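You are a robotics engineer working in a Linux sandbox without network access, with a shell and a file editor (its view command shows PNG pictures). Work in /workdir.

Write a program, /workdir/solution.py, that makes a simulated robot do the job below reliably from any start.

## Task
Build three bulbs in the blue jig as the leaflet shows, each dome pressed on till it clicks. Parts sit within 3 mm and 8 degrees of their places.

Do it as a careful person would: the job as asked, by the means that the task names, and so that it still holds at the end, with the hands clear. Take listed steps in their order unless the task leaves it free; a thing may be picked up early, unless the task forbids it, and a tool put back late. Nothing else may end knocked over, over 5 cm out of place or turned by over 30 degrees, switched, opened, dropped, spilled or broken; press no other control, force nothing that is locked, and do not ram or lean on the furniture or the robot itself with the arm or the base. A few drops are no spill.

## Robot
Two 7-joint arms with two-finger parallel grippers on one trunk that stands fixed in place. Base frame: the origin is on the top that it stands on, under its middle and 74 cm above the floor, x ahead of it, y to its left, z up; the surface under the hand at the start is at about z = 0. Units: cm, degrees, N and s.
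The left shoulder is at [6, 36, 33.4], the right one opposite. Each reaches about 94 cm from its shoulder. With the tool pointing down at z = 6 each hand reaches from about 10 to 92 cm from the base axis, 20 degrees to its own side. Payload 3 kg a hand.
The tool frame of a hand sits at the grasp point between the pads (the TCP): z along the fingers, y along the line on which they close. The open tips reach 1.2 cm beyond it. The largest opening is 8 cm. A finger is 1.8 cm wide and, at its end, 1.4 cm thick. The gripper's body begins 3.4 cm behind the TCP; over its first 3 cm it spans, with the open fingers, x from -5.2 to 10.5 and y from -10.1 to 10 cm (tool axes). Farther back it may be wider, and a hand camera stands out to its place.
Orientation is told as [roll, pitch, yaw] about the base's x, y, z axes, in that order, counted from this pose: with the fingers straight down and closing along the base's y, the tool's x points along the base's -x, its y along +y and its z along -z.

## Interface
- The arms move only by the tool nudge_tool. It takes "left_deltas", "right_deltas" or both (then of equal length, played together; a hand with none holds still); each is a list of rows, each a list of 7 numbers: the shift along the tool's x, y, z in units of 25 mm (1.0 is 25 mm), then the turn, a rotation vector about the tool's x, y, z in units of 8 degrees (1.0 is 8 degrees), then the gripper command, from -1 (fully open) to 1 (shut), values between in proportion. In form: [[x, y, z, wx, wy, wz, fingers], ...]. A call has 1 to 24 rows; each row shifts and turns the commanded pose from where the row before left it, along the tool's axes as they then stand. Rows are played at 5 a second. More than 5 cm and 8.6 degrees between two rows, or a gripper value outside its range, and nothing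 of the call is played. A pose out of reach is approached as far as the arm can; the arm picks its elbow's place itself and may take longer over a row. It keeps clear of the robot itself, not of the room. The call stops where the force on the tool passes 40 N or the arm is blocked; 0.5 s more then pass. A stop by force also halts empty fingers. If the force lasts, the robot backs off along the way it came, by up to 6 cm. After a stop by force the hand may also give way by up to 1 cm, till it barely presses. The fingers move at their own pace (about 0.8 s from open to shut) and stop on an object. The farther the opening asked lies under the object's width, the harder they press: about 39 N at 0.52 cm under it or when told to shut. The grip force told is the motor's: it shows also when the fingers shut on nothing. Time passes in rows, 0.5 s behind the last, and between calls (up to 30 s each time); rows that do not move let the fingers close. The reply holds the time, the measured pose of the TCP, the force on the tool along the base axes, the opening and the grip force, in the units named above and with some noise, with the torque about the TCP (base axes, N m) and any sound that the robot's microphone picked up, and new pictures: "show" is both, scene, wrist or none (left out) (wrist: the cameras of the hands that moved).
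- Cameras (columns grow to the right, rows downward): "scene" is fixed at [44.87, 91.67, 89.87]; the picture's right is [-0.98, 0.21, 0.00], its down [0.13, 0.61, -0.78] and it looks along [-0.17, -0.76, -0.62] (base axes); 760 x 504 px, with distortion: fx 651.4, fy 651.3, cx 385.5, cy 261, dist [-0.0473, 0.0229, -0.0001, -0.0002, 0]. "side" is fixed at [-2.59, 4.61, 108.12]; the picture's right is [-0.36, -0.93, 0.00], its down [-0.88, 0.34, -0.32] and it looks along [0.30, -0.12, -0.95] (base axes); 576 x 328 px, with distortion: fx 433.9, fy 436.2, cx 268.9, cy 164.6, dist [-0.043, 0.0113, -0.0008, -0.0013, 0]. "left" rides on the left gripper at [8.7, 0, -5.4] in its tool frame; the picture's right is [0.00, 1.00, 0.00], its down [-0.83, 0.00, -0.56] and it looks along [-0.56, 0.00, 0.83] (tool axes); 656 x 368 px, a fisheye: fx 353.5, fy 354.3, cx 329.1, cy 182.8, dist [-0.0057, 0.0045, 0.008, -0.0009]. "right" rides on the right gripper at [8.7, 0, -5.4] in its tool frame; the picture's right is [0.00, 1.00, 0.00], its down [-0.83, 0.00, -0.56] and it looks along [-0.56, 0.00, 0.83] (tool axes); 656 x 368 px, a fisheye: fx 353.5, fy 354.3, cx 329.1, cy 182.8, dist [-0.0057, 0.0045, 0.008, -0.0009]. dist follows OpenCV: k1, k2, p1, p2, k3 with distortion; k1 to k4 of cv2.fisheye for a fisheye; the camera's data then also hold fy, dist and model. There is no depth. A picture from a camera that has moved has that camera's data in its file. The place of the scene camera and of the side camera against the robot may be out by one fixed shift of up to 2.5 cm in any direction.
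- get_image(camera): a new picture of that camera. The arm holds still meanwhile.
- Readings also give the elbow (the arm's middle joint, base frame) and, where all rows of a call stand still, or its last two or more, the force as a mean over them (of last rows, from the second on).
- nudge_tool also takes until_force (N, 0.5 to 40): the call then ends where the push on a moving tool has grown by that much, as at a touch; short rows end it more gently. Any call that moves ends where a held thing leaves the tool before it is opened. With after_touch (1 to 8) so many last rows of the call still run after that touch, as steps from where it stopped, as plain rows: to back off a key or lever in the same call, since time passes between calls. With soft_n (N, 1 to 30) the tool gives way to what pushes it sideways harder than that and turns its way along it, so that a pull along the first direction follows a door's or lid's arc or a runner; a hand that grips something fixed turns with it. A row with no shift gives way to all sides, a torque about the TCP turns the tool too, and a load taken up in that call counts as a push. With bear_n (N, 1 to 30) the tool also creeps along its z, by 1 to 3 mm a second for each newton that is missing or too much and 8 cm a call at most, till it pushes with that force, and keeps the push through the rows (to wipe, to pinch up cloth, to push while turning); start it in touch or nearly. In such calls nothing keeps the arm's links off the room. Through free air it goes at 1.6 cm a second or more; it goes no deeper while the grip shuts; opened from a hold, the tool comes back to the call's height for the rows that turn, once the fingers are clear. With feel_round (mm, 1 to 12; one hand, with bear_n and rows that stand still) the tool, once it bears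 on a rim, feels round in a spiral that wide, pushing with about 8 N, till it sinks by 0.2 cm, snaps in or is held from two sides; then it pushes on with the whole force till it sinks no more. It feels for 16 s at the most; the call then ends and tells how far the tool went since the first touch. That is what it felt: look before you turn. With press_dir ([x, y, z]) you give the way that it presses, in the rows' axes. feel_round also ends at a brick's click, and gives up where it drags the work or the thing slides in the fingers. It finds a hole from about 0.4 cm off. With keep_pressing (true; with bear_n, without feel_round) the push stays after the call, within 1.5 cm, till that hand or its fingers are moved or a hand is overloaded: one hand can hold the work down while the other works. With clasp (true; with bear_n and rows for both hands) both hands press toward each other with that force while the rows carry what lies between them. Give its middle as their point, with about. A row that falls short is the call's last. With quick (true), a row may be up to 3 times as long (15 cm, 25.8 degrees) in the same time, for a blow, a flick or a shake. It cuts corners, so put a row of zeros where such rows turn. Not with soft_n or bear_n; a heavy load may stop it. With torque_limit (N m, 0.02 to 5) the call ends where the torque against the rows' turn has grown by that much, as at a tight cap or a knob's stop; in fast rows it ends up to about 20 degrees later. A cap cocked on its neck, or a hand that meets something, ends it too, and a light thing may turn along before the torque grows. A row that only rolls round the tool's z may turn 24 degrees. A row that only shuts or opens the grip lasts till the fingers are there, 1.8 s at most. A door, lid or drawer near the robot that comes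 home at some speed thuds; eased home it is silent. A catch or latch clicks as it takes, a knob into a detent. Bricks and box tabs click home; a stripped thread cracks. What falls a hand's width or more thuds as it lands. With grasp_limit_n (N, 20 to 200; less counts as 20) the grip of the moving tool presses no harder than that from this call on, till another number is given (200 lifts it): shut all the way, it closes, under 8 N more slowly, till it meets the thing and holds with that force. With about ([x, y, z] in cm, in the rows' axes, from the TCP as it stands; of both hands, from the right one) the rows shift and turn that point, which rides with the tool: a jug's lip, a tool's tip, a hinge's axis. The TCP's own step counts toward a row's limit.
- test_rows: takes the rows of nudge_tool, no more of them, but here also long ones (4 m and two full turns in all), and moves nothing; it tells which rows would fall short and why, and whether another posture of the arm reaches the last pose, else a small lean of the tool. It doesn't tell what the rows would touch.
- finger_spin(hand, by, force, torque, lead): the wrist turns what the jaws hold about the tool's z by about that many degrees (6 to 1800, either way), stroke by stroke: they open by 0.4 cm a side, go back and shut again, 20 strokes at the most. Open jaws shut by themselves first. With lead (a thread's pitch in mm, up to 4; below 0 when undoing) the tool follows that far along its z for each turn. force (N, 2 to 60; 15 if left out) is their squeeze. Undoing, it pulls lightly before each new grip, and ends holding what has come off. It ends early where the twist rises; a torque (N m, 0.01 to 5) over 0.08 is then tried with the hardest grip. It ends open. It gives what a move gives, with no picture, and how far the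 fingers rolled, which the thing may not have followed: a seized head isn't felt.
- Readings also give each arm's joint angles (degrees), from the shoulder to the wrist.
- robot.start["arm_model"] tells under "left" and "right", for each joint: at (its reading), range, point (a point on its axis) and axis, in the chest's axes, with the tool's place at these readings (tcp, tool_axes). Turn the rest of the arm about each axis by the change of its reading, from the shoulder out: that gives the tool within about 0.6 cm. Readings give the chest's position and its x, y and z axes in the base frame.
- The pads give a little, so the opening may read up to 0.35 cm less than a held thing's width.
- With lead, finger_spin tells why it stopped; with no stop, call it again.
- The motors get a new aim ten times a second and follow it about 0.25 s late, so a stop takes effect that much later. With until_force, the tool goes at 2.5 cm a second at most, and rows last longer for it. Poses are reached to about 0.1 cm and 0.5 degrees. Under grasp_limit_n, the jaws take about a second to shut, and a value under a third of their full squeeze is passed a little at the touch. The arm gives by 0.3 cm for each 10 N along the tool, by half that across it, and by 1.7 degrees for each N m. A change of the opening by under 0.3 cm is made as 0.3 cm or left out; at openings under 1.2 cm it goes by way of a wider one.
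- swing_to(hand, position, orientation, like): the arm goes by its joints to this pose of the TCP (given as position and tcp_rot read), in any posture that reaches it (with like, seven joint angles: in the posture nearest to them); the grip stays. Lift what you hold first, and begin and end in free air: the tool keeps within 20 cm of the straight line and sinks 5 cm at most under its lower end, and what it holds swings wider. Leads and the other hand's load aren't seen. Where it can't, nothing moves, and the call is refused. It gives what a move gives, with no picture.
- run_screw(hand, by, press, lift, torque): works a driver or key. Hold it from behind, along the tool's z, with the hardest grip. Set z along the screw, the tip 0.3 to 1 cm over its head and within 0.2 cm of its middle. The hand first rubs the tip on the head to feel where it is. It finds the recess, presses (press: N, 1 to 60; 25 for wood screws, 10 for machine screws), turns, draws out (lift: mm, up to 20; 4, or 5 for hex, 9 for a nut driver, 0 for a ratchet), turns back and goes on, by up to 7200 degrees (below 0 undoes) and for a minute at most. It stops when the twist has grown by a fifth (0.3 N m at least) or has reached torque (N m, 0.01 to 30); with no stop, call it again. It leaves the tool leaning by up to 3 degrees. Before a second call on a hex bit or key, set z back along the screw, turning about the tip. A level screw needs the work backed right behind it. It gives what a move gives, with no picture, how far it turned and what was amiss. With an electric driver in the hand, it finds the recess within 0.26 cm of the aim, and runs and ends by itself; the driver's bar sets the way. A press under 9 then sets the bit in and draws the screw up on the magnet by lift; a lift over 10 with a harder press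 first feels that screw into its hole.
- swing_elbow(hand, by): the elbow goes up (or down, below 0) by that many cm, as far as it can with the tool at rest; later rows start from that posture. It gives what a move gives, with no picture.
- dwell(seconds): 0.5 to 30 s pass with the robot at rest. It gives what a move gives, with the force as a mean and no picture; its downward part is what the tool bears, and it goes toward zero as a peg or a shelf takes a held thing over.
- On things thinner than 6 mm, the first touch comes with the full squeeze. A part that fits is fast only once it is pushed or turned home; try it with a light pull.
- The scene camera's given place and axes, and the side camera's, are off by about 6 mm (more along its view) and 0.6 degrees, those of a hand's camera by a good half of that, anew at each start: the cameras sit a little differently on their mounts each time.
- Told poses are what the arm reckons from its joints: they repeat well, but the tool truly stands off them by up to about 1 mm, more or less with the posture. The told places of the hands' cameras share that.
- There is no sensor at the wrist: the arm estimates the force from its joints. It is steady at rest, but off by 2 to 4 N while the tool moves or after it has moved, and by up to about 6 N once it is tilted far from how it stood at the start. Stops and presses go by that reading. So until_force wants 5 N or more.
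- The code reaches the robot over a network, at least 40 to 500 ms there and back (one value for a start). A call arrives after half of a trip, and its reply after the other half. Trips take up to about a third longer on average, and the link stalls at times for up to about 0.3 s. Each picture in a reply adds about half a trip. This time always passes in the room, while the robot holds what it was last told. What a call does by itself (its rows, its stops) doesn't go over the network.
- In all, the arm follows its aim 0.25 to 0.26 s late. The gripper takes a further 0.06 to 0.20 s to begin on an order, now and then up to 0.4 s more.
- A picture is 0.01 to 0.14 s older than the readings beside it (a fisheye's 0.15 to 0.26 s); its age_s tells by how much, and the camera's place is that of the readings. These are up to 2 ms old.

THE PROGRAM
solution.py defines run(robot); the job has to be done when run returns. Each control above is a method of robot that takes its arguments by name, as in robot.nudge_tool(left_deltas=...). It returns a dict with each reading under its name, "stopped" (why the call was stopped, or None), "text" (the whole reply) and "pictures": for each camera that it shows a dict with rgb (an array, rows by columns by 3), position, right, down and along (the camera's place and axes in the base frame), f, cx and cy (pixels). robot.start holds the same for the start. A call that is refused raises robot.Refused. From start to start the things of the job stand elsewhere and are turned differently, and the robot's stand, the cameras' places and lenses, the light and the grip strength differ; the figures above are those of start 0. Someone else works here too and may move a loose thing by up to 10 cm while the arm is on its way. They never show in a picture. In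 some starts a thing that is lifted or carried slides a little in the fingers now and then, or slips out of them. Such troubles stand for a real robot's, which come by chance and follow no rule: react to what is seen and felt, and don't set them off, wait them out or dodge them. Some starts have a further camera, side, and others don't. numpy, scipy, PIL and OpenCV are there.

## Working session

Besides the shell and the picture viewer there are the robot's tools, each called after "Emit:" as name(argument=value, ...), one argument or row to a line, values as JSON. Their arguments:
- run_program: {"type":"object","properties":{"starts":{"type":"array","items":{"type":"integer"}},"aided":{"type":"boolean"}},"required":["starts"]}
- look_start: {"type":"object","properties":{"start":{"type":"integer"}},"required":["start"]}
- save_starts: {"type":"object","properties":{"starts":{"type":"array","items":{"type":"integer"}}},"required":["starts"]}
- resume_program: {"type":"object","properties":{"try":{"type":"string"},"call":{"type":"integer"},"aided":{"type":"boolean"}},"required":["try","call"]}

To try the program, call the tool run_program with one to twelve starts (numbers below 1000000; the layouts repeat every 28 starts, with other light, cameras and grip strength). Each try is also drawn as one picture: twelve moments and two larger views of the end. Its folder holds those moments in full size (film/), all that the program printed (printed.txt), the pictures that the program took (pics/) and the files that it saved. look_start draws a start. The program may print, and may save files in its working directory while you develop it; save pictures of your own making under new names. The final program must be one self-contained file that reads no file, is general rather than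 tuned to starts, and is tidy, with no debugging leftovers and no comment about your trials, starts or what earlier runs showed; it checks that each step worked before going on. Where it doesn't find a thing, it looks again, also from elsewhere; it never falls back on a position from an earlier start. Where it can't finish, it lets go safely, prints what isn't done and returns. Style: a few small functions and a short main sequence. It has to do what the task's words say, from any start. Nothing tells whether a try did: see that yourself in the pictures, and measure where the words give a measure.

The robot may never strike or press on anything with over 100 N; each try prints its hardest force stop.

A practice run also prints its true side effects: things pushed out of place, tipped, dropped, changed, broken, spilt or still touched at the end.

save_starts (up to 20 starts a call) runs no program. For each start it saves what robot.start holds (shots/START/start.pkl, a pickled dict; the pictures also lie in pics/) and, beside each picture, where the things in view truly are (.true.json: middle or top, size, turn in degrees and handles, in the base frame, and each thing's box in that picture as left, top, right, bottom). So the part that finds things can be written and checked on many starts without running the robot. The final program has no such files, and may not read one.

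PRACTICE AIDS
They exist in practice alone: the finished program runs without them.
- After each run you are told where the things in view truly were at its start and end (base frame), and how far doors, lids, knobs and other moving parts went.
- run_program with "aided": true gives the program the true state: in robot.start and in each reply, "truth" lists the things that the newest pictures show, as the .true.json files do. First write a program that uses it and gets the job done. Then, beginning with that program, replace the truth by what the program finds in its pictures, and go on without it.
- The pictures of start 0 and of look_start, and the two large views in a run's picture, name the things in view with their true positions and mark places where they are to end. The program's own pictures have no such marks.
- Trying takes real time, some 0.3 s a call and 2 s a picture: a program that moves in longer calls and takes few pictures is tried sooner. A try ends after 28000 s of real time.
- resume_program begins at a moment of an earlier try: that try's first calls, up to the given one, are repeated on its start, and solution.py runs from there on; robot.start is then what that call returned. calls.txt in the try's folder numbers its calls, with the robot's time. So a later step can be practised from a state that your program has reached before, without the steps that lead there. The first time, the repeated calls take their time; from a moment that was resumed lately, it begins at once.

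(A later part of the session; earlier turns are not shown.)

```bash
cd /workdir && cat src/40_arm.py
```

```text
# ---------------------------------------------------------------- moving an arm

LOOSE_HEIGHT = 7.4      # no loose part stands higher
TRAVEL_MARGIN = 1.5
PARKED = np.array([-80, -10, 0, 105, 0, 65, 0.0])       # folded away, high and to the arm's own side


class Stuck(Exception):
    """A step can't be done as it was planned."""


class Impasse(Exception):
    """The job can't go on."""


class Refusal(Stuck):
    """The robot has refused a call, and nothing has moved."""


def hide_fingers(view, tool, opening):
    for section in ([(-0.25, 1.4), (1.6, 1.4), (-0.25, -1.0), (1.9, -0.5)],
                    [(0, -0.5), (1.8, -0.3), (2.9, -2.0), (2.9, -3.4), (0.6, -3.4)]):
        corners = np.array([(x, opening / 2 + y, z) for y, z in section for x in (-1.15, 1.15)])
        for side in (1, -1):
            view.hide(apply(tool, corners * [1, side, 1]))


class Arm:
    def __init__(self, robot, reading, name):
        self.robot, self.reading, self.name = robot, reading, name
        self.chain = Chain(reading['arm_model'][name], self.told('chest position'))
        self.base = self.chain.shoulder * [1, 1, 0]
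        self.side = np.sign(self.base[1])
        self.keep_out = [drum(pose(self.base * [1, side, 1]), *size)        # the robot keeps its hands out of these
                         for side in (1, -1) for size in ((10.3, (-5, 7)), (9.4, (7, 19)))]
        self.camera = inv(self.tool) @ View(reading['pictures'][name]).told
        self.mount = np.eye(4)              # how the camera really sits against its told place
        self.sent, self.opening = self.tool, 8.0        # what was last commanded
        self.held = None                    # the part between the fingers, its pose in the tool's frame
        self.other = None
        self.sounds = []
        self.failed = []                    # postures that the arm didn't get to
        self.refused = []                   # pairs of postures between which it wouldn't swing

    def told(self, key):
        return np.array(self.reading[key], float)

    @property
    def tool(self):
        angles = self.told(self.name + '_tcp_rot')
        return pose(self.told(self.name + '_position'), Rotation.from_euler('xyz', angles, True).as_matrix() @ DOWN)

    @property
    def joints(self):
        return self.told(self.name + '_joint angles')

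    @property
    def width(self):
        return float(self.reading[self.name + '_width'])

    @property
    def holds(self):
        return self.held is not None and self.width > 0.6 * self.held.kind.width

    def heard(self, sound):
        return any(sound in heard for heard in self.sounds)

    def call(self, control, **arguments):
        try:
            reply = getattr(self.robot, control)(**arguments)
        except self.robot.Refused as refusal:
            raise Refusal(f'{control} was refused: {refusal}') from None
        self.reading.update(reply)
        self.sounds += [str(reply['heard'])] if reply.get('heard') else []
        return reply

    def nudge(self, steps, **options):
        grip = float(np.clip(1 - self.opening / 4, -1, 1))
        rows = [[float(v) for v in np.r_[step[:3] / 2.5, step[3:] / 8]] + [grip] for step in steps]
        return self.call('nudge_tool', **{self.name + '_deltas': rows}, **options)

    def move(self, T, stride=1.5, **options):
        """Goes to T in a straight line. With until_force, it tells whether it has touched something."""
        distance, angle = gap(self.sent, T)
        n = int(np.clip(np.ceil(max(distance / stride, angle / 5)), 1, 24))
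        way = [between(self.sent, T, i / n) for i in range(n + 1)]
        steps = [inv(a) @ b for a, b in zip(way, way[1:])]
        reply = self.nudge([np.r_[step[:3, 3], rotvec(step[:3, :3])] for step in steps], **options)
        touched = bool(reply['stopped']) and 'until_force' in options
        short = reply['stopped'] or any('out of reach' in key for key in reply) or gap(self.tool, T)[0] > 1.2
        self.sent = self.tool if short else T
        if self.held and not self.holds:
            raise Stuck(f'the {self.held.kind.name} has slipped out of the fingers')
        if not touched and gap(self.sent, T)[0] > 0.25:
            raise Stuck(f"the {self.name} hand didn't get to its place")
        return touched

    def grip(self, opening, force=25):
        self.opening = opening
        if self.nudge([np.zeros(6)], grasp_limit_n=force)['stopped']:
            self.sent = self.tool

    def look(self):
        self.call('dwell', seconds=0.5)
        view = View(self.call('get_image', camera=self.name)['pictures'][self.name])
        view.T = view.told @ self.mount
        return view

    def hide_robot(self, view):
        hide_fingers(view, self.tool, self.width)
        view.hide_balls(np.vstack([self.chain.balls(self.joints)[0, :15], self.other.balls(self.other.joints)]))
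        for base in (self.base, self.other.base):
            view.hide(base + np.vstack([circle(7, 0), circle(5.5, 14), grid([-14, -2], [-9.5, 9.5], [0, 2])]))
        view.hide(np.vstack([circle(5, 0), circle(5, 5)]))
        view.hide(grid([-12, 7.6], [-3, 3], [8, 11]))

    @property
    def load(self):
        return carried(self.held.T, self.held.kind.balls) if self.held else np.zeros((0, 4))

    def balls(self, q):
        hand = carried(self.chain.tool(q)[0], PALM[PALM[:, 3] > 1])
        return np.vstack([self.chain.balls(q)[0], hand, balls_of(self.chain.tool(q)[:, :3, 3], 5)])

    def leeway(self, q, hand, solids, other):
        """The room that each posture has to spare against the robot, and with its links against the solids."""
        links = self.chain.balls(q)
        fore = np.concatenate([links[:, LINK_BALLS[:, 0] >= 4], carried(self.chain.tool(q), hand)], 1)
        bulky = fore[:, fore[0, :, 3] > 1]
        return np.min([clearance(links[:, 7:], solids) - 2, clearance(fore, self.keep_out),
                       apart(bulky, links[:, LINK_BALLS[:, 0] <= 1]) - 3,
                       apart(np.concatenate([links[:, 5:13], bulky], 1), self.other.balls(other)[None]) - 4.5], 0)

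    def posture(self, poses, hand, solids):
        """The easiest posture at the first of the poses from which the tool can pass through all, and its cost."""
        q = self.chain.postures(poses[-1], 6)
        cost = np.abs(q[:, [2, 4]]).sum(1) / 150 + np.abs(q - self.joints).max(1) / 200
        for failed in self.failed:
            cost += 6 * (np.abs(q - failed).max(1) < 30)
        order = np.argsort(cost + np.maximum(14 - self.chain.slack(q), 0) / 4)
        for batch in filter(len, (order[:6], order[6:60:2])):
            at, slack, leeway = q[batch], 99.0, 99.0
            for T in poses[::-1]:
                at, there = self.chain.follow(at, T)
                slack = np.minimum(slack, self.chain.slack(at) * there)
                leeway = np.minimum(leeway, self.leeway(at, hand, solids, PARKED))
            total = cost[batch] + np.maximum(14 - slack, 0) / 4 + np.maximum(2 - leeway, 0)
            total[(slack < 2.5) | (leeway < 0)] = np.inf
            if np.isfinite(total.min()):
                return at[total.argmin()], total.min()
        return None, np.inf

    def room(self, q, solids, ends, extra):
        """The room to spare in each posture on the way.

        Away from the ends, the hand keeps above all loose parts and up to extra farther from all things."""
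        tools, hand = self.chain.tool(q), hand_balls(self.width)
        balls = carried(tools, np.vstack([hand, self.load]))
        away = np.linalg.norm(tools[:, None, :2, 3] - ends[:, :2], axis=2).min(1) - 7
        gaps = np.minimum(clearance(balls, solids), lowest(balls) - LOOSE_HEIGHT * (away > 0))
        return np.minimum(gaps - TRAVEL_MARGIN - np.clip(away / 6, 0, extra),
                          self.leeway(q, hand, solids, self.other.joints) + 0.7)

    def swing_room(self, a, b, *setting):
        """The least room on a swing from a to b, if the tool keeps near enough to the straight line."""
        q = np.linspace(a, b, int(np.abs(b - a).max() / 1.5) + 3)
        way = self.chain.tool(q)[:, :3, 3]
        chord = np.linspace(way[0], way[-1], 30)
        if (np.linalg.norm(way[:, None] - chord, axis=2).min(1).max() > 16
                or way[:, 2].min() < min(way[0, 2], way[-1, 2]) - 3.5):
            return -np.inf
        return self.room(q, *setting).min()

    def waypoints(self, ends, scattered):
        """The two end postures, and others by way of which the arm might get from one to the other."""
        tools = self.chain.tool(ends)
        raised = [self.chain.follow(ends, pose(shift) @ tools, lever, 6)[0] for shift, lever in (
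            (4 * Z, 25), (9 * Z, 25), (9 * Z, 2), (17 * Z, 10), (30 * Z, 5), ([10, 0, 10], 10), ([-10, 0, 10], 10),
            ([8, 20 * self.side, 14], 5), ([5, -20 * self.side, 14], 5))]
        hubs = [[q1, -25, 0, 125, 0, 80, q7] for q1 in range(-90, 91, 45) for q7 in (-100, 20)]
        middles = ends.mean(0) + grid([0], [-25, 0], [0], [-25, -50], [0], [0, 30], [0])
        shares = np.clip(np.linspace(-0.5, 1.5, scattered), 0, 1)[:, None]
        anywhere = ends[0] + shares * (ends[1] - ends[0]) + np.random.default_rng(0).normal(0, 22, (scattered, 7))
        return np.vstack([ends, np.clip(np.vstack([*raised, hubs, middles, anywhere]),
                                        self.chain.low + 2, self.chain.high - 2)])

    def route(self, goal, solids):
        """Postures that lead to the goal by clear swings."""
        for scattered, extra in ((0, 3), (100, 3), (200, 0)):
            nodes = self.waypoints(np.array([self.joints, goal]), scattered)
            setting = solids, self.chain.tool(nodes[:2])[:, :3, 3], extra
            room = self.room(nodes, *setting)
            nodes = nodes[(room > min(0, *room[:2]) - 0.1)]
            places = self.chain.tool(nodes)[:, :3, 3]
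            cost = 1 + np.abs(nodes[:, None] - nodes).max(2) / 90 + np.linalg.norm(places[:, None] - places, axis=2) / 25
            for a, b in self.refused:
                cost[np.outer(np.abs(nodes - a).max(1) < 10, np.abs(nodes - b).max(1) < 10)] = 0
            cost, clear = np.minimum(cost, cost.T), set()
            for _ in range(300):
                before = dijkstra(cost, indices=1, return_predecessors=True)[1]
                path = [0]
                while path[-1] not in (1, -9999):
                    path.append(before[path[-1]])
                if path[-1] != 1:
                    break
                for i, j in set(zip(path, path[1:])) - clear:
                    least = min(0, room[0] if i == 0 else 0, room[1] if j == 1 else 0) - 0.1
                    if self.swing_room(nodes[i], nodes[j], *setting) < least:
                        cost[i, j] = cost[j, i] = 0
                        break
                    clear.add((i, j))
                else:
                    return nodes[path[1:]]
        self.failed.append(goal)
        raise Stuck('there is no clear way')

    def swing(self, q, T, depth=0):
        """A swing that is refused is made in two halves, as the robot won't turn its wrist over at once with a load."""
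        angles = Rotation.from_matrix(T[:3, :3] @ DOWN).as_euler('xyz', True)
        try:
            reply = self.call('swing_to', hand=self.name, position=T[:3, 3].tolist(), orientation=angles.tolist(),
                              like=q.tolist())
        except Refusal:
            middle = (q + self.joints) / 2
            if depth > 4 or np.abs(q - middle).max() < 6:
                raise
            self.swing(middle, self.chain.tool(middle)[0], depth + 1)
            return self.swing(q, T, depth + 1)
        arrived = not reply['stopped'] and gap(self.tool, T)[0] < 0.5
        self.sent = T if arrived else self.tool
        if not arrived or self.held and not self.holds:
            raise Stuck(f"the {self.name} arm was stopped on its way")

    def travel(self, q, solids, T=None):
        """Swings to the posture q, which has the tool at T.

        Where a swing is refused or ends in another posture than planned, it finds a new way from there."""
        for _ in range(8):
            *way, _ = self.route(q, solids)
            try:
                for posture in way:
                    self.swing(posture, self.chain.tool(posture)[0])
                    if np.abs(self.joints - posture).max() > 7:
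                        break
                else:
                    posture = q
                    return self.swing(q, self.chain.tool(q)[0] if T is None else T)
            except Refusal:
                if np.abs(self.joints - q).max() < 15:
                    break
            self.refused.append((self.joints, posture))
        self.failed.append(q)
        raise Stuck(f'the {self.name} arm finds no way')

    @property
    def parked(self):
        return bool(np.abs(self.joints - PARKED).max() < 10)

    def park(self, solids):
        if not self.parked:
            self.travel(PARKED, solids)

    def viewpoint(self, point, distance, solids, dislike):
        """The handiest posture and tool pose from which the camera looks at the point, and their cost."""
        outward = yaw_of(point - self.base)
        level_lean = np.degrees(np.arcsin(-self.camera[0, 2]))
        options = []
        for swivel, tilt, bearing in grid(range(-150, 181, 30), [0, 12, 24, 34], range(0, 360, 60)):
            if tilt or not bearing:
                R = turn(turn(Z, outward + swivel + bearing) @ Y, tilt) @ pointing(outward + swivel, level_lean)
                options.append((dislike(swivel, tilt, R), pose(point - R @ apply(self.camera, distance * Z), R)))
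        best, hand = (8.0, None, None), hand_balls(self.width)
        for extra, T in sorted(options, key=lambda option: option[0]):
            if extra > best[0] - 0.7:
                break
            if clearance(carried(T, hand), solids + [level(LOOSE_HEIGHT)]) > TRAVEL_MARGIN + 0.3:
                q, cost = self.posture([T], hand, solids)
                if cost + extra < best[0] and self.sees(q, T, point):
                    best = cost + extra, q, T
        return best

    def sees(self, q, T, point):
        """Whether no part of the robot stands in the line of sight."""
        sight = balls_of(np.linspace(apply(T, self.camera[:3, 3]), point, 12)[1:], 1.0)[None]
        others = np.vstack([self.chain.balls(q)[0, :13], self.other.balls(PARKED)])
        bases = [drum(pose(arm.base), 6.5, (0, 15)) for arm in (self, self.other)]
        return min(apart(sight, others[None])[0], clearance(sight, bases + MAST)[0]) > 0
```

```bash
cd /workdir && cat src/50_edges.py src/55_shapes.py
```

```text
# ---------------------------------------------------------------- fitting outlines to pictures
# A shape is a function of the eye's place in the thing's frame. It gives the edges that can be seen
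# from there as rows of [point, direction across the edge toward its brighter side].

GLARE = 0.4     # by about so many pixels, bright things may look larger or smaller all round


def edge(points, tangents, brighter, eye):
    across = unit(np.cross(tangents, points - eye))
    return np.stack([points, across * np.sign((across * brighter).sum(1))[:, None]], 1)


def hoop(radius, z, brighter, eye, n=48, centre=0.0):
    """A level circle, brighter on its outside (1) or its inside (-1)."""
    out = circle(1.0, 0.0, n)
    return edge(centre + radius * out + z * Z, out[:, [1, 0, 2]] * [-1, 1, 0], brighter * out, eye)


def line(a, b, brighter, eye, n):
    a, b = np.array(a, float), np.array(b, float)
    return edge(a + np.outer((np.arange(n) + 0.5) / n, b - a), b - a, brighter, eye)


def lathe_outline(profile, eye, n=48):
    """The outline of a bright, convex, turned thing, given its (r, z) corners from bottom to top."""
    steps = np.diff(profile, axis=0)
    normals = unit(steps[:, ::-1] * [1, -1])
    out = circle(1.0, 0.0, n)
    rest = normals[:, 1] * eye[2] - (normals * profile[:-1]).sum(1)
    facing = np.outer(normals[:, 0], out @ eye) + rest[:, None] > 0
    k, a = np.nonzero(facing[:-1] != facing[1:])
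    outward = normals[k] + normals[k + 1]
    edges = [edge(profile[k + 1, :1] * out[a] + profile[k + 1, 1:] * Z, out[a][:, [1, 0, 2]] * [-1, 1, 0],
                  -outward[:, :1] * out[a] - outward[:, 1:] * Z, eye)]
    cosines = -rest / np.where(normals[:, 0] > 0, normals[:, 0] * np.hypot(*eye[:2]) + 1e-9, np.nan)
    for k in np.flatnonzero(np.abs(cosines) < 1):
        count = max(round(np.linalg.norm(steps[k]) * n / 18), 1)
        along = profile[k] + np.outer((np.arange(count) + 0.5) / count, steps[k])
        for angle in np.arctan2(eye[1], eye[0]) + np.arccos(cosines[k]) * np.array([-1, 1]):
            plane = np.array([[np.cos(angle), np.sin(angle), 0], Z])
            edges.append(np.stack([along @ plane, np.tile(-normals[k] @ plane, (count, 1))], 1))
    return np.concatenate(edges)


def passes(edges, eye, z, centre=0.0):
    """How far from the axis the lines of sight to the edges cross the height z."""
    points = edges[:, 0]
    crossing = points + (eye - points) * ((z - points[:, 2]) / (eye[2] - points[:, 2]))[:, None]
    return np.linalg.norm((crossing - centre)[:, :2], axis=1)


def find_edges(view, image, edges, T, reach):
    """Looks for each edge within reach (pixels) of where the pose T in the camera's frame puts it.

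    Gives the normal of the plane of sight through it, whether it is in view and whether it was found."""
    points, across = apply(T, edges[:, 0]), edges[:, 1] @ T[:3, :3].T
    pixel = np.linalg.norm(points, axis=1, keepdims=True) / view.f[0]
    sideways = np.cross(unit(points), across)
    offsets = np.arange(-reach - 1.5, reach + 1.6, 0.5)
    spots = points[:, None, None] + pixel[:, None, None] * (
        offsets[:, None, None] * across[:, None, None] + np.array([[-1.0], [0], [1]]) * sideways[:, None, None])
    pixels = view.project(apply(view.T, spots))
    slope = 2 * ndimage.gaussian_filter1d(sample(image, pixels).mean(2), 1.2, 1, order=1)
    before, here, after = slope[:, 2:-4], slope[:, 3:-3], slope[:, 4:-2]
    peaks = here * (here >= before) * (here > after) * view.shows(pixels[:, 3:-3, 1])
    rows = np.arange(len(edges))
    best = (peaks * np.exp(-0.5 * (offsets[3:-3] / reach) ** 2)).argmax(1)
    a, b, c = before[rows, best], here[rows, best], after[rows, best]
    shift = offsets[3:-3][best] + np.clip(0.25 * (a - c) / np.minimum(a - 2 * b + c, -1e-6), -0.5, 0.5)
    normals = unit(np.cross(sideways, points + shift[:, None] * pixel * across))
    shown = view.shows(pixels[:, len(offsets) // 2, 1])
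    return normals, shown, shown & (peaks[rows, best] > 3)


def fit_edges(sights, places, spread, reaches):
    """Fits parameters x, which are expected within spread of 0, to the pictures.

    sights lists (view, image, shape); places(x) gives the pose of each shape in its camera's frame.
    Returns x, the share of the edges in view that match, and the share of the edges in view."""
    spread = np.r_[spread, GLARE]
    x = np.zeros(len(spread))
    for reach in reaches:
        seen = []
        for (view, image, shape), T in zip(sights, places(x[:-1])):
            edges = shape(inv(T)[:3, 3])
            normals, shown, found = find_edges(view, image, edges, T, reach)
            seen.append((edges[found, 0], normals[found] * view.f[0], shown))

        def misses(x):
            return x[-1] + np.concatenate([(unit(apply(T, points)) * normals).sum(1)
                                           for (points, normals, _), T in zip(seen, places(x[:-1]))])

        start = misses(x)
        slopes = np.stack([(misses(x + 1e-3 * step) - start) * 1e3 for step in np.diag(spread)], 1)
        left = start
        for tolerance in np.geomspace(reach, max(reach / 5, 0.4), 4):
            weighted = slopes.T / (1 + (left / tolerance) ** 2) / 0.8 ** 2
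            step = -np.linalg.solve(weighted @ slopes + np.eye(len(x)), weighted @ start + x / spread)
            left = start + slopes @ step
        x = x + step * spread
    shown = np.concatenate([s for _, _, s in seen])
    return x[:-1], (np.abs(left) < 1).sum() / max(shown.sum(), 1), shown.mean()


def fit_pose(view, shape, T, spread, reaches=(5, 3, 2), image=None, pivot=0.0):
    """The pose near T at which the shape fits best; spread is along and about the base's axes."""
    centre = pose(apply(T, pivot * Z))
    to_camera, rest = inv(view.T) @ centre, inv(centre) @ T
    x, match, shown = fit_edges([(view, view.grey if image is None else image, shape)],
                                lambda x: [to_camera @ twist(x) @ rest], spread, reaches)
    return centre @ twist(x) @ rest, match, shown
# ---------------------------------------------------------------- what the things look like

PITCH = 8.8             # between the jig's sockets
JIG_TOP = 1.15

BODY_PROFILE = np.array([(0, 2.4), (1.18, 2.4), (2.85, 5.7), (2.85, 6.8), (0, 6.8)])
PLATE_PROFILE = np.array([(0, 0), (2.53, 0), (2.53, 0.15), (0, 0.15)])
KNOB_PROFILE = np.array([(0, 0.15), (0.6, 0.15), (0.6, 1.4), (0, 1.4)])
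DOME_PROFILE = np.array([(0, 0), (2.55, 0)] + [(2.95 * np.cos(a), 1.15 + 2.95 * np.sin(a))
                                               for a in np.radians(np.linspace(-12, 90, 18))])


def body_edges(eye):
    outline = lathe_outline(BODY_PROFILE, eye)
    return np.concatenate([outline, hoop(2.68, 6.8, 1, eye, 36)]) if eye[2] > 9.5 else outline


def plate_edges(eye):
    disc = lathe_outline(PLATE_PROFILE, eye)
    if eye[2] < 0:
        return disc
    return np.concatenate([disc[passes(disc, eye, 1.4) > 0.7], lathe_outline(KNOB_PROFILE, eye, 24) * [[1], [-1]]])


def dome_edges(eye):
    return lathe_outline(DOME_PROFILE, eye)


def jig_outline(eye):
    """The long sides of the jig's plate, and its ends beside the clamps; blue counts as bright."""
    edges = []
    for side in (1, -1):
        z = JIG_TOP if eye[1] * side < 2.97 else 0.0
        edges.append(line([-12.45, side * 2.97, z], [12.45, side * 2.97, z], -side * Y, eye, 40))
        z = JIG_TOP if eye[0] * side < 12.45 else 0.0
        edges += [line([side * 12.45, y * 1.5, z], [side * 12.45, y * 2.9, z], -side * X, eye, 4) for y in (1, -1)]
    edges = np.concatenate(edges)
    return edges[np.min([passes(edges, eye, z, i * PITCH * X) for i in (-1, 0, 1) for z in (2, 3.1)], 0) > 2]


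def jig_rings(eye):
    """The near outer and the far inner edges of the sockets' lit tops."""
    edges = []
    for centre in np.outer([-1, 0, 1], PITCH * X):
        out = circle(1.0, 0.0, 40)
        toward, unslotted = out @ unit((eye - centre) * [1, 1, 0]), np.abs(out[:, 1]) > 0.4
        edges += [hoop(1.8, 3.1, -1, eye, 40, centre)[unslotted & (toward > 0.3)],
                  hoop(1.13, 2.88, 1, eye, 40, centre)[unslotted & (toward < -0.3)]]
    return np.concatenate(edges)


def driver_blocks(eye):
    """The driver's convex pieces from back to front, each with how green and how yellow it is."""
    board = [(grid([-0.8, 0.8], [-0.45, -0.29], [0, 3]), (1, 0))]
    coil = [(grid([-0.73, 0.73], [-0.29, 0.45], [0.1, 1.2]), (0, 1))]
    caps = [(np.vstack([circle(0.37, z, 12) + [x, 0.08, 0] for z in (1.7, 2.95)]), (0.3, 0)) for x in (-0.4, 0.4)]
    pieces = coil + caps if eye[2] > 1.5 else caps + coil
    return board + pieces if eye[1] > -0.29 else pieces + board


class Kind:
    """A kind of part. Its frame has its origin in the middle of its foot and z up along its axis."""

    def __init__(self, name, edges, middle, height, width, grip, seat, solids, balls, rests):
        self.name, self.edges, self.solids, self.balls = name, edges, solids, np.vstack(balls)
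        self.middle, self.height = middle * Z, height
        self.width = width          # between the fingers
        self.grip = grip            # how far above its foot the fingertips end
        self.seat = seat            # how far above the top its foot is in a finished bulb
        self.rests = rests          # the poses in which it can lie on a level top, each with the yaws that differ


def lying(axis, angle, pivot, height, roll=0):
    """A part's pose when it is tipped over about the point at pivot on its axis, which comes to lie at height."""
    return pose(height * Z, turn(axis, angle) @ turn(Z, roll)) @ pose(-pivot * Z)


BODY = Kind('body', body_edges, 5.0, 6.8, 5.7, 5.15, 1.2,
            lambda T: [drum(T, 1.4, (0, 2.8)), drum(T, 2.1, (2.8, 4.2)), drum(T, 2.85, (4.2, 6.8))],
            [[0, 0, 1.2, 1.2], [0, 0, 3.4, 1.6], balls_of(circle(1.9, 5.85, 10), 0.95)],
            [(pose(), [0]), (lying(Y, 72.5, 5.0, 2.5), range(0, 360, 20))])
DRIVER = Kind('driver', None, 1.5, 3.0, 0.9, 2.5, 4.0,
              lambda T: [box(T, (-0.8, 0.8), (-0.45, 0.45), (0, 3))],
              [balls_of(grid([-0.4, 0.4], [0], [0.45, 1.5, 2.55]), 0.45)],
              [(T, range(0, 360, 15)) for T in [pose()] + [lying(Y, 90, 1.5, height, roll) for roll, height in (
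                  (0, 0.8), (90, 0.45), (180, 0.8), (270, 0.45))]])
PLATE = Kind('plate', plate_edges, 0.15, 1.4, 1.2, 0.4, 7.1,
             lambda T: [drum(T, 2.55, (0, 0.15)), drum(T, 0.6, (0, 1.4))],
             [balls_of(circle(2.2, 0.35, 16), 0.35), [0, 0, 0.7, 0.7]],
             [(pose(), [0])])
DOME = Kind('dome', dome_edges, 1.15, 4.1, 5.9, 0.5, 7.35,
            lambda T: [drum(T, 2.95, (0, 2.7)), drum(T, 2.5, (2.7, 4.1))],
            [balls_of(circle(1.8, 1.15, 10), 1.15), [0, 0, 2.1, 2.0]],
            [(pose(), [0])])
KINDS = [BODY, DRIVER, PLATE, DOME]


class Part:
    def __init__(self, kind, T, match=1.0, distance=0.0):
        self.kind, self.T = kind, T
        self.match, self.distance = match, distance     # how well it fitted its picture, and from how far
        self.inspected = False                          # whether it has been seen from nearby, its turn included
        self.moved = False                              # whether the robot has set it down where it is
        self.missed = []                                # arms and tool poses with which it wasn't picked up

    def update(self, new):
        """Takes over a new sighting. A round part that has kept its place has also kept its turn."""
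        if self.kind is not new.kind or self.upright != new.upright or np.linalg.norm(new.middle - self.middle) > 0.8:
            self.inspected = False
        elif self.upright and self.kind is not DRIVER:
            new.T = pose(new.T[:3, 3], self.T[:3, :3])
        self.kind, self.T, self.match, self.distance = new.kind, new.T, new.match, new.distance

    @property
    def middle(self):
        return apply(self.T, self.kind.middle)

    @property
    def upright(self):
        return tilt_of(self.T) < 20

    @property
    def solids(self):
        return self.kind.solids(self.T)

    @property
    def hull(self):
        balls = carried(self.T, self.kind.balls)
        return (balls[:, None, :3] + balls[:, None, 3:] * unit(grid(*[[-1, 0, 1]] * 3))).reshape(-1, 3)
```

```bash
cd /workdir && cat src/60_find.py src/65_bench.py
```

```text
# ---------------------------------------------------------------- finding things

MAP_X, MAP_Y = np.arange(-10, 80, 0.5), np.arange(-120, 110, 0.5)


def ramp(image, low, high):
    return np.clip((image - low) / (high - low), 0, 1).astype(np.float32)


def whiteness(view):
    return ramp(view.grey, 105, 135) * ramp(np.abs(view.blue), 0.08, 0.05)


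def mosaic(views, feature, z):
    """A map of the feature on the level z, NaN where no picture shows it."""
    cells = grid(MAP_X, MAP_Y, [z]).reshape(len(MAP_X), len(MAP_Y), 3)
    total, weight = 0.0, 0.0
    for view in views:
        pixels = view.project(cells)
        steep = view.shows(pixels) * (np.maximum(unit(view.eye - cells)[..., 2] - 0.45, 0)) ** 2
        total, weight = total + steep * sample(feature(view), pixels), weight + steep
    return np.where(weight > 0, total / np.maximum(weight, 1e-9), np.nan)


def find_oblong(inside, around, half, yaws, allowed=True, open_back=False):
    """The pose of the oblong that best has the one map within it and the other round it, and its score up to 1."""
    n = int(2 * np.hypot(*half)) + 6
    cells = grid(*[np.arange(-n, n + 1) / 2] * 2, [0]).reshape(2 * n + 1, -1, 3)
    best = -np.inf, None
    for yaw in yaws:
        local = cells @ turn(Z, yaw)
        out = (np.abs(local[..., :2]) - half).max(-1)
        kernels = ramp(out, 0.25, -0.25), ramp(out, -0.25, 0.25) * (out < 2) * (not open_back or local[..., 1] < 0)
        score = allowed * sum(cv2.filter2D(np.nan_to_num(values, nan=0.3).astype(np.float32), -1, kernel / kernel.sum())
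                              for values, kernel in zip((inside, around), kernels)) - 1
        i, j = np.unravel_index(score.argmax(), score.shape)
        if score[i, j] > best[0]:
            best = score[i, j], pose([MAP_X[i], MAP_Y[j], 0], turn(Z, yaw))
    return best[::-1]


def stood(rest, kind, point, yaw, floor):
    """The pose of a part that rests on the floor with its middle over the point."""
    T = pose([0, 0, floor], turn(Z, yaw)) @ rest
    return shifted(T, (point - apply(T, kind.middle)) * [1, 1, 0])


def on_sight(view, pixel, rest, kind, floor):
    """Where the middle of a resting part is when it is seen at the pixel, and the height of what it rests on."""
    height = apply(rest, kind.middle)[2]
    z = floor(view.on_level(pixel, height + 0.3))
    return view.on_level(pixel, height + z), z


def guess_white_parts(view, pixel, floor):
    """The likeliest pose near the pixel for each way in which a white part can rest, the best first."""
    patch, pixels, to_patch = view.patch(view.grey, view.on_level(pixel, 2.0), 17, 8)
    slopes = np.stack([cv2.Sobel(patch, cv2.CV_32F, *order) / 8 for order in ((1, 0), (0, 1))], -1)
    strength = np.linalg.norm(slopes, axis=-1)
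    agreement = [ramp(unit(slopes) @ direction[:2], 0.8, 0.95) * ramp(strength, 2, 10) for direction in circle(1, 0, 16)]
    agreement = np.stack([np.where(view.shows(pixels), cv2.dilate(a, np.ones((3, 3))), 0.35) for a in agreement])
    n = len(patch)
    shifts = grid(*[range(-24, 25, 2)] * 2).astype(int)
    guesses = []
    for kind in (BODY, PLATE, DOME):
        for rest, yaws in kind.rests:
            point, z = on_sight(view, pixel, rest, kind, floor)
            tries = []
            for yaw in yaws:
                T = stood(rest, kind, point, yaw, z)
                edges = kind.edges(apply(inv(T), view.eye))[::2]
                spots, beside = (to_patch(apply(T, edges[:, 0] + d * edges[:, 1])) for d in (0, 0.05))
                x, y = np.clip(spots.round().astype(int)[:, None] + shifts, 0, n - 1).T
                scores = agreement[np.round(yaw_of((beside - spots).T) / 22.5).astype(int) % 16, y, x].mean(1)
                tries.append((scores.max(), yaw, pixels[tuple(n // 2 + shifts[scores.argmax(), ::-1])]))
            score, yaw, where = max(tries, key=lambda t: t[0])
            point, z = on_sight(view, where, rest, kind, floor)
            guesses.append((score, kind, stood(rest, kind, point, yaw, z)))
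    return sorted(guesses, key=lambda guess: -guess[0])


def fit_white_part(view, kind, T, lift=0.05, tilt=0.01):
    """The part as it fits the picture near T, or None."""
    upright = tilt_of(T) < 20
    spread = [1, 1, lift, tilt, tilt, 0.01] if upright else [1, 1, max(lift, 0.1), max(tilt, 1), max(tilt, 1), 15]
    far = view.scale(T[:3, 3]) * 0.45
    T, match, shown = fit_pose(view, kind.edges, T, spread, (max(far, 3), max(far / 2, 2.5), 2), pivot=kind.middle[2])
    part = Part(kind, T, match * min(shown + 0.2, 1), np.linalg.norm(T[:3, 3] - view.eye))
    return part if shown > 0.5 and match > 0.5 else None


def find_white_parts(view, allowed, floor):
    """Explains the white in the picture by parts, the largest patch first."""
    left = whiteness(view) * allowed
    scale = view.f[0] / view.eye[2]
    parts = []
    for _ in range(20):
        density = cv2.blur(left, (int(2 * scale),) * 2)
        if density.max() < 0.06:
            break
        pixel = np.array(cv2.minMaxLoc(density)[3], float)
        guesses = guess_white_parts(view, pixel, floor)
        fits = [fit_white_part(view, kind, T) for score, kind, T in guesses if score > max(0.4, guesses[0][0] - 0.2)]
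        fits = [p for p in fits if p and looks_right(view, p)
                and all(np.linalg.norm(p.middle - other.middle) > 3.5 for other in parts)]
        if fits:
            parts.append(max(fits, key=lambda p: p.match))
            outline = cv2.convexHull(view.project(parts[-1].hull).round().astype(np.int32))
            cv2.fillConvexPoly(left, outline, 0)
            cv2.polylines(left, [outline], True, 0, int(0.8 * scale))
        cv2.circle(left, pixel.astype(int), int((1 if fits else 2) * scale), 0, -1)
    return parts


def looks_right(view, part):
    """A dome is white all over, a plate has a dark knob, and a standing body is darker inside than on its rim."""
    def grey(radius, z, share=50):
        return np.percentile(sample(view.grey, view.project(apply(part.T, circle(radius, z, 24)))), share)

    if part.kind is DOME:
        return min(grey(0.4, 1.15), grey(1.3, 1.15), grey(2, 1.15)) > 105
    if part.kind is PLATE:
        return grey(2.2, 0.15) > max(105, 1.2 * grey(0.3, 1.0))
    if part.upright:
        return grey(2.77, 6.8) > 1.05 * grey(1.8, 6.8)
    return part.match > 0.65 and min(grey(0.8, 3, 20), grey(1.3, 4, 20), grey(1.8, 5, 50)) > 95


def pocket_turn(view, T):
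    """How far the pocket in a body at T is turned from its x axis, or None: its walls show as straight lines."""
    yaws, across, score = np.arange(-90, 90, 1.0), np.linspace(-0.3, 0.3, 13), 0
    for quarter, (out, half) in enumerate([(0.95, 0.55), (0.6, 0.9)] * 2):
        wall = grid(out + across, np.linspace(-half, half, 17), [3.65]).reshape(len(across), -1, 3)
        points = np.einsum('yij,anj->yani', turn(Z, yaws + 90 * quarter), wall)
        profile = sample(np.log(view.grey), view.project(apply(T, points))).mean(2)
        score = score + half * (np.abs(np.diff(profile)) ** 1.5).sum(1)
    score = ndimage.gaussian_filter1d(score, 2, mode='wrap')
    best = yaws[score.argmax()]
    return best if score[np.abs(wrap(yaws - best, 180)) > 25].max() < 0.75 * score.max() else None


def match_driver(view, poses, reach, fineness):
    """Draws the driver at each pose and slides it over the picture: the best score, pose and pixel of its middle."""
    point = apply(poses[0], DRIVER.middle)
    colours = np.dstack([ramp(view.green, 0, 0.14), ramp(view.yellow, 0.02, 0.24)])
    patch, pixels, to_patch = view.patch(colours, point, 4.4 + 2 * reach, fineness)
    shown = view.shows(pixels).astype(np.float32)
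    patch *= shown[..., None]
    rim = int(reach * fineness)
    n = len(patch) - 2 * rim
    blur = 0.9 * fineness / view.scale(point) + 0.3
    best = 0.0, None, None
    for T in poses:
        drawing = np.zeros((3 * n, 3 * n, 2), np.float32)
        for corners, colour in driver_blocks(apply(inv(T), view.eye)):
            outline = cv2.convexHull(np.round((3 * (to_patch(apply(T, corners)) - rim) + 1) * 16).astype(np.int32))
            cv2.fillConvexPoly(drawing, outline, colour, shift=4)
        drawing = cv2.GaussianBlur(cv2.resize(drawing, (n, n), interpolation=cv2.INTER_AREA), (0, 0), blur)
        near = cv2.dilate(ramp(drawing.max(2), 0.05, 0.1), np.ones((int(fineness) | 1,) * 2))
        size = (cv2.matchTemplate(shown, (drawing ** 2).sum(2), cv2.TM_CCORR)
                * cv2.matchTemplate((patch ** 2).sum(2), near, cv2.TM_CCORR))
        scores = cv2.matchTemplate(patch, drawing, cv2.TM_CCORR) / np.sqrt(np.maximum(size, 1))
        scores = cv2.resize(scores, None, fx=5, fy=5, interpolation=cv2.INTER_CUBIC)
        _, score, _, spot = cv2.minMaxLoc(scores)
        if score > best[0]:
            shift = ((np.array(spot) - 2) / 5 - rim) * view.scale(point) / fineness
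            best = score, T, view.project(apply(T, DRIVER.middle)) + shift
    return best


def fit_driver(view, T, turns=range(-12, 13, 3)):
    """The driver as it fits the picture near T, on the same level."""
    for yaws in (turns, (-2, -1, 0, 1, 2)):
        centre = pose(apply(T, DRIVER.middle))
        poses = [centre @ pose(rotation=turn(Z, yaw)) @ inv(centre) @ T for yaw in yaws]
        match, T, pixel = match_driver(view, poses, 0.6, min(2 * view.scale(centre[:3, 3]), 22))
        if T is None:
            return None
        T = shifted(T, view.on_level(pixel, centre[2, 3]) - centre[:3, 3])
    return Part(DRIVER, T, match, np.linalg.norm(T[:3, 3] - view.eye))


def find_drivers(view, allowed, floor):
    """Explains the green and yellow in the picture by drivers."""
    left = np.maximum(ramp(view.green, 0.025, 0.06), ramp(view.yellow, 0.08, 0.16) * ramp(view.red, 0.2, 0.14)) * allowed
    scale = view.f[0] / view.eye[2]
    parts = []
    for _ in range(8):
        density = cv2.GaussianBlur(left, (0, 0), 0.6 * scale)
        if density.max() < 0.05:
            break
        pixel = np.array(cv2.minMaxLoc(density)[3], float)
        fits = []
        for rest, yaws in DRIVER.rests:
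            point, z = on_sight(view, pixel, rest, DRIVER, floor)
            match, T, where = match_driver(view, [stood(rest, DRIVER, point, yaw, z) for yaw in yaws], 1.3, 9)
            if T is not None:
                point, z = on_sight(view, where, rest, DRIVER, floor)
                fits.append((match, stood(rest, DRIVER, point, yaw_of((T @ inv(rest))[:3, 0]), z)))
        fits = [fit_driver(view, T) for match, T in fits if match > max(fit[0] for fit in fits) - 0.06]
        part = max(filter(None, fits), key=lambda p: p.match, default=None)
        if part and part.match > 0.8 and all(np.linalg.norm(part.middle - other.middle) > 1 for other in parts):
            parts.append(part)
            outline = cv2.convexHull(view.project(part.hull).round().astype(np.int32))
            cv2.fillConvexPoly(left, outline, 0)
            cv2.polylines(left, [outline], True, 0, int(0.6 * scale))
        cv2.circle(left, pixel.astype(int), int(scale), 0, -1)
    return parts


def jig_sights(view):
    return [(view, 400 * view.blue, jig_outline), (view, view.rgb[..., 2], jig_rings)]


def fit_jig(view, T, spread, reaches):
    to_camera = inv(view.T) @ T
    x, match, shown = fit_edges(jig_sights(view), lambda x: [to_camera @ twist(x)] * 2, spread, reaches)
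    return T @ twist(x), match * (shown > 0.15)


def fit_mount(views, jig):
    """How the camera really sits against its told place and where the jig is, from pictures of it."""
    for view in views:
        view.T = view.told
        seen, _ = fit_jig(view, jig, [1, 1, 0.4, 0.5, 0.5, 2], (16, 10, 6, 4, 3, 2))
        view.T = jig @ inv(seen) @ view.told
    offsets = [inv(view.T) @ jig for view in views]

    def places(x):
        return [inv(view.told @ twist(x[:6])) @ jig @ twist(x[6:]) for view in views]

    spread = np.array([0.4] * 3 + [0.4] * 3 + [1, 1, 0.05, 0.05, 0.05, 2])
    corners = grid([-10, 10], [-3, 3], [1.5])
    start = least_squares(lambda x: np.r_[np.ravel([apply(a, corners) - apply(b, corners) for a, b in zip(
        places(x), offsets)]) / 0.1, x / spread], np.zeros(12)).x
    x, match, _ = fit_edges([sight for view in views for sight in jig_sights(view)],
                            lambda x: np.repeat(places(start + x), 2, 0), spread, (4, 3, 2))
    x += start
    return twist(x[:6]), jig @ twist(x[6:]), match
# ---------------------------------------------------------------- what is known of the bench

REACH_ALONG = 58        # the job's things lie within this distance to either side of the jig
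ROOMY, TIGHT = 0.35, 0.05       # gaps between a hand at work and the things round it
TRAY_HALF = np.array([11.4, 7.15])
CELLS = grid(MAP_X, MAP_Y, [1.5]).reshape(len(MAP_X), len(MAP_Y), 3)


def bare(view):
    return ramp(np.abs(view.grey - 80), 45, 25) * ramp(np.abs(view.blue), 0.08, 0.04)


def guess_jig(views):
    blue = mosaic(views, lambda view: ramp(view.blue, 0.07, 0.14), JIG_TOP)
    return find_oblong(blue, mosaic(views, bare, 0.5), (12.45, 2.97), range(-180, 0, 5))


class Bench:
    def __init__(self):
        self.jig = self.tray = None
        self.fixed = [level(13), box(pose(), (43, 80), (-200, 200), (0, 27.5))]     # till more has been seen
        self.screens = []           # corners of things that hide the top
        self.parts = []             # the loose ones
        self.bulbs = [[], [], []]   # the parts that sit in each socket
        self.unchecked = None       # the plan by which a part was put in that has still to be checked
        self.seen = np.zeros(CELLS.shape[:2], bool)
        self.margin = ROOMY

    def but(self, **changes):
        other = copy(self)
        vars(other).update(changes)
        return other

    def set_jig(self, T):
        if self.jig is None:
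            self.jig = T
            self.fixed = [level(LOOSE_HEIGHT), self.fixed[1], *self.surroundings()]
        self.jig = pose(T[:3, 3] * [1, 1, 0], turn(Z, yaw_of(T[:3, 0])))

    def surroundings(self):
        """Room for whatever stands beyond the job's own stretch of the bench."""
        spans = self.jig[1, 3] + np.array([(-200, -REACH_ALONG - 6), (REACH_ALONG + 6, 200)])
        return [box(pose(), x, y, (0, height)) for y in spans for x, height in (((15, 48), 13), ((48, 80), 27.5))]

    def find_fixtures(self, views):
        near = np.abs(CELLS[..., 1] - self.jig[1, 3]) < REACH_ALONG - 15
        self.fixed = [*self.surroundings(), box(self.jig, (-12.5, 12.5), (-3, 3), (0, JIG_TOP))]
        self.fixed += [drum(self.jig @ pose(x * X), 0.5, (0, 0.55)) for x in (-13.55, 13.55)]
        self.fixed += [drum(self.jig @ pose(i * PITCH * X), 1.8, (0, 3.1)) for i in (-1, 0, 1)]

        white = mosaic(views, whiteness, 0.3)
        foot, score = find_oblong(white, 1 - white, (21, 1.2), np.arange(-120, -60, 1.5), near, open_back=True)
        if score > 0.6:
            board = foot @ pose(-1.2 * Y, turn(X, -36))
            self.fixed += [box(board, (-21.7, 21.7), (-0.5, 9), (0, 33.2)), box(foot, (-21.7, 21.7), (6, 21), (0, 10))]
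            self.screens.append(np.vstack([apply(board, grid([-22, 22], [-0.3], [0, 33])),
                                           apply(foot, grid([-22, 22], [21], [0]))]))
        else:
            self.fixed.append(box(pose(), (48, 80), (-200, 200), (0, 27.5)))

        dark = mosaic(views, lambda view: ramp(view.grey, 95, 45) * ramp(np.abs(view.blue), 0.08, 0.04), 0.6)
        tray, score = find_oblong(dark, (1 - dark) * mosaic(views, bare, 0.6), TRAY_HALF, range(-180, 0, 3), near)
        if score > 0.12:
            self.tray = tray
            self.fixed.append(box(tray, *np.outer(TRAY_HALF + 0.1, [-1, 1]), (0, 0.6)))
            for x in (-7.7, 0, 7.7):
                self.fixed += [drum(tray @ pose([x, -4, 0]), 1.9, (0, 2.5)),
                               box(tray, (x - 1.2, x + 1.2), (3.8, 5.6), (0, 1.6))]

        red = mosaic(views, lambda view: ramp(view.red, 0.15, 0.25), 3) > 0.5
        labels, count = ndimage.label(ndimage.binary_opening(red & (np.abs(CELLS[..., 0] - 25) < 25), iterations=3))
        for i in range(count):
            centre, size, angle = cv2.minAreaRect(CELLS[labels == i + 1, :2].astype(np.float32))
            self.fixed.append(box(pose([*centre, 0], turn(Z, angle)), *np.outer(np.add(size, 1.5), [-0.5, 0.5]), (0, 3.1)))

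    def on_tray(self, point):
        return self.tray is not None and (np.abs(apply(inv(self.tray), point)[:2]) < TRAY_HALF).all()

    def floor(self, point):
        if (np.abs(apply(inv(self.jig), point)[:2]) < [12.45, 2.97]).all():
            return JIG_TOP
        return 0.6 * self.on_tray(point)

    def within(self, points):
        return (np.abs(points[..., 0] - 26) < 31) & (np.abs(points[..., 1] - self.jig[1, 3]) < REACH_ALONG)

    def solids(self, without=()):
        parts = [part for part in sum(self.bulbs, self.parts) if part not in without]
        return [WALL, *MAST, *self.fixed, *(solid for part in parts for solid in part.solids)]

    def seat(self, kind, socket):
        """Where a part belongs. The driver's board is toward the robot, and all else goes by the body."""
        if self.bulbs[socket]:
            return self.bulbs[socket][0].T @ pose((kind.seat - BODY.seat) * Z)
        return self.jig @ pose([(socket - 1) * PITCH, 0, kind.seat])

    def open_sockets(self, kind):
        return [i for i, bulb in enumerate(self.bulbs) if len(bulb) == KINDS.index(kind)]

    def loose(self, kind):
        return [part for part in self.parts if part.kind is kind]

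    def missing(self, kind):
        return sum(len(bulb) <= KINDS.index(kind) for bulb in self.bulbs) - len(self.loose(kind))

    def notice(self, view):
        """Brings the list of loose parts up to date with a picture."""
        for corners in self.screens + [part.hull for bulb in self.bulbs for part in bulb]:
            view.hide(corners)
        rows, columns = view.grey.shape
        ground = view.on_level(grid(range(rows), range(columns))[:, ::-1].reshape(rows, columns, 2), 2.0)
        allowed = self.within(ground) & (view.hidden == 0) & (unit(view.eye - ground)[..., 2] > 0.64)
        found = find_white_parts(view, allowed, self.floor) + find_drivers(view, allowed, self.floor)
        found = [part for part in found if view.shows(view.project(part.hull)).mean() > 0.75]
        for part in found:
            view.hide(part.hull)

        def plain(points):
            round_them = view.shows(view.project(points[..., None, :] + circle(2.5, 0, 8))).all(-1)
            return round_them & (unit(view.eye - points)[..., 2] > 0.75)

        self.seen |= plain(CELLS) & (np.linalg.norm(view.eye - CELLS, axis=-1) < 52)
        for old in list(self.parts):
            room = 1.5 if old.kind is DRIVER else 3.5
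            new = min((p for p in found if (p.kind is DRIVER) == (old.kind is DRIVER)),
                      key=lambda p: np.linalg.norm(p.middle - old.middle), default=None)
            if new and np.linalg.norm(new.middle - old.middle) < room:
                found.remove(new)
                if new.distance < max(old.distance, 30):
                    old.update(new)
            elif plain(old.middle) and np.linalg.norm(old.middle - view.eye) < max(old.distance, 35):
                self.parts.remove(old)
        self.parts += found
```

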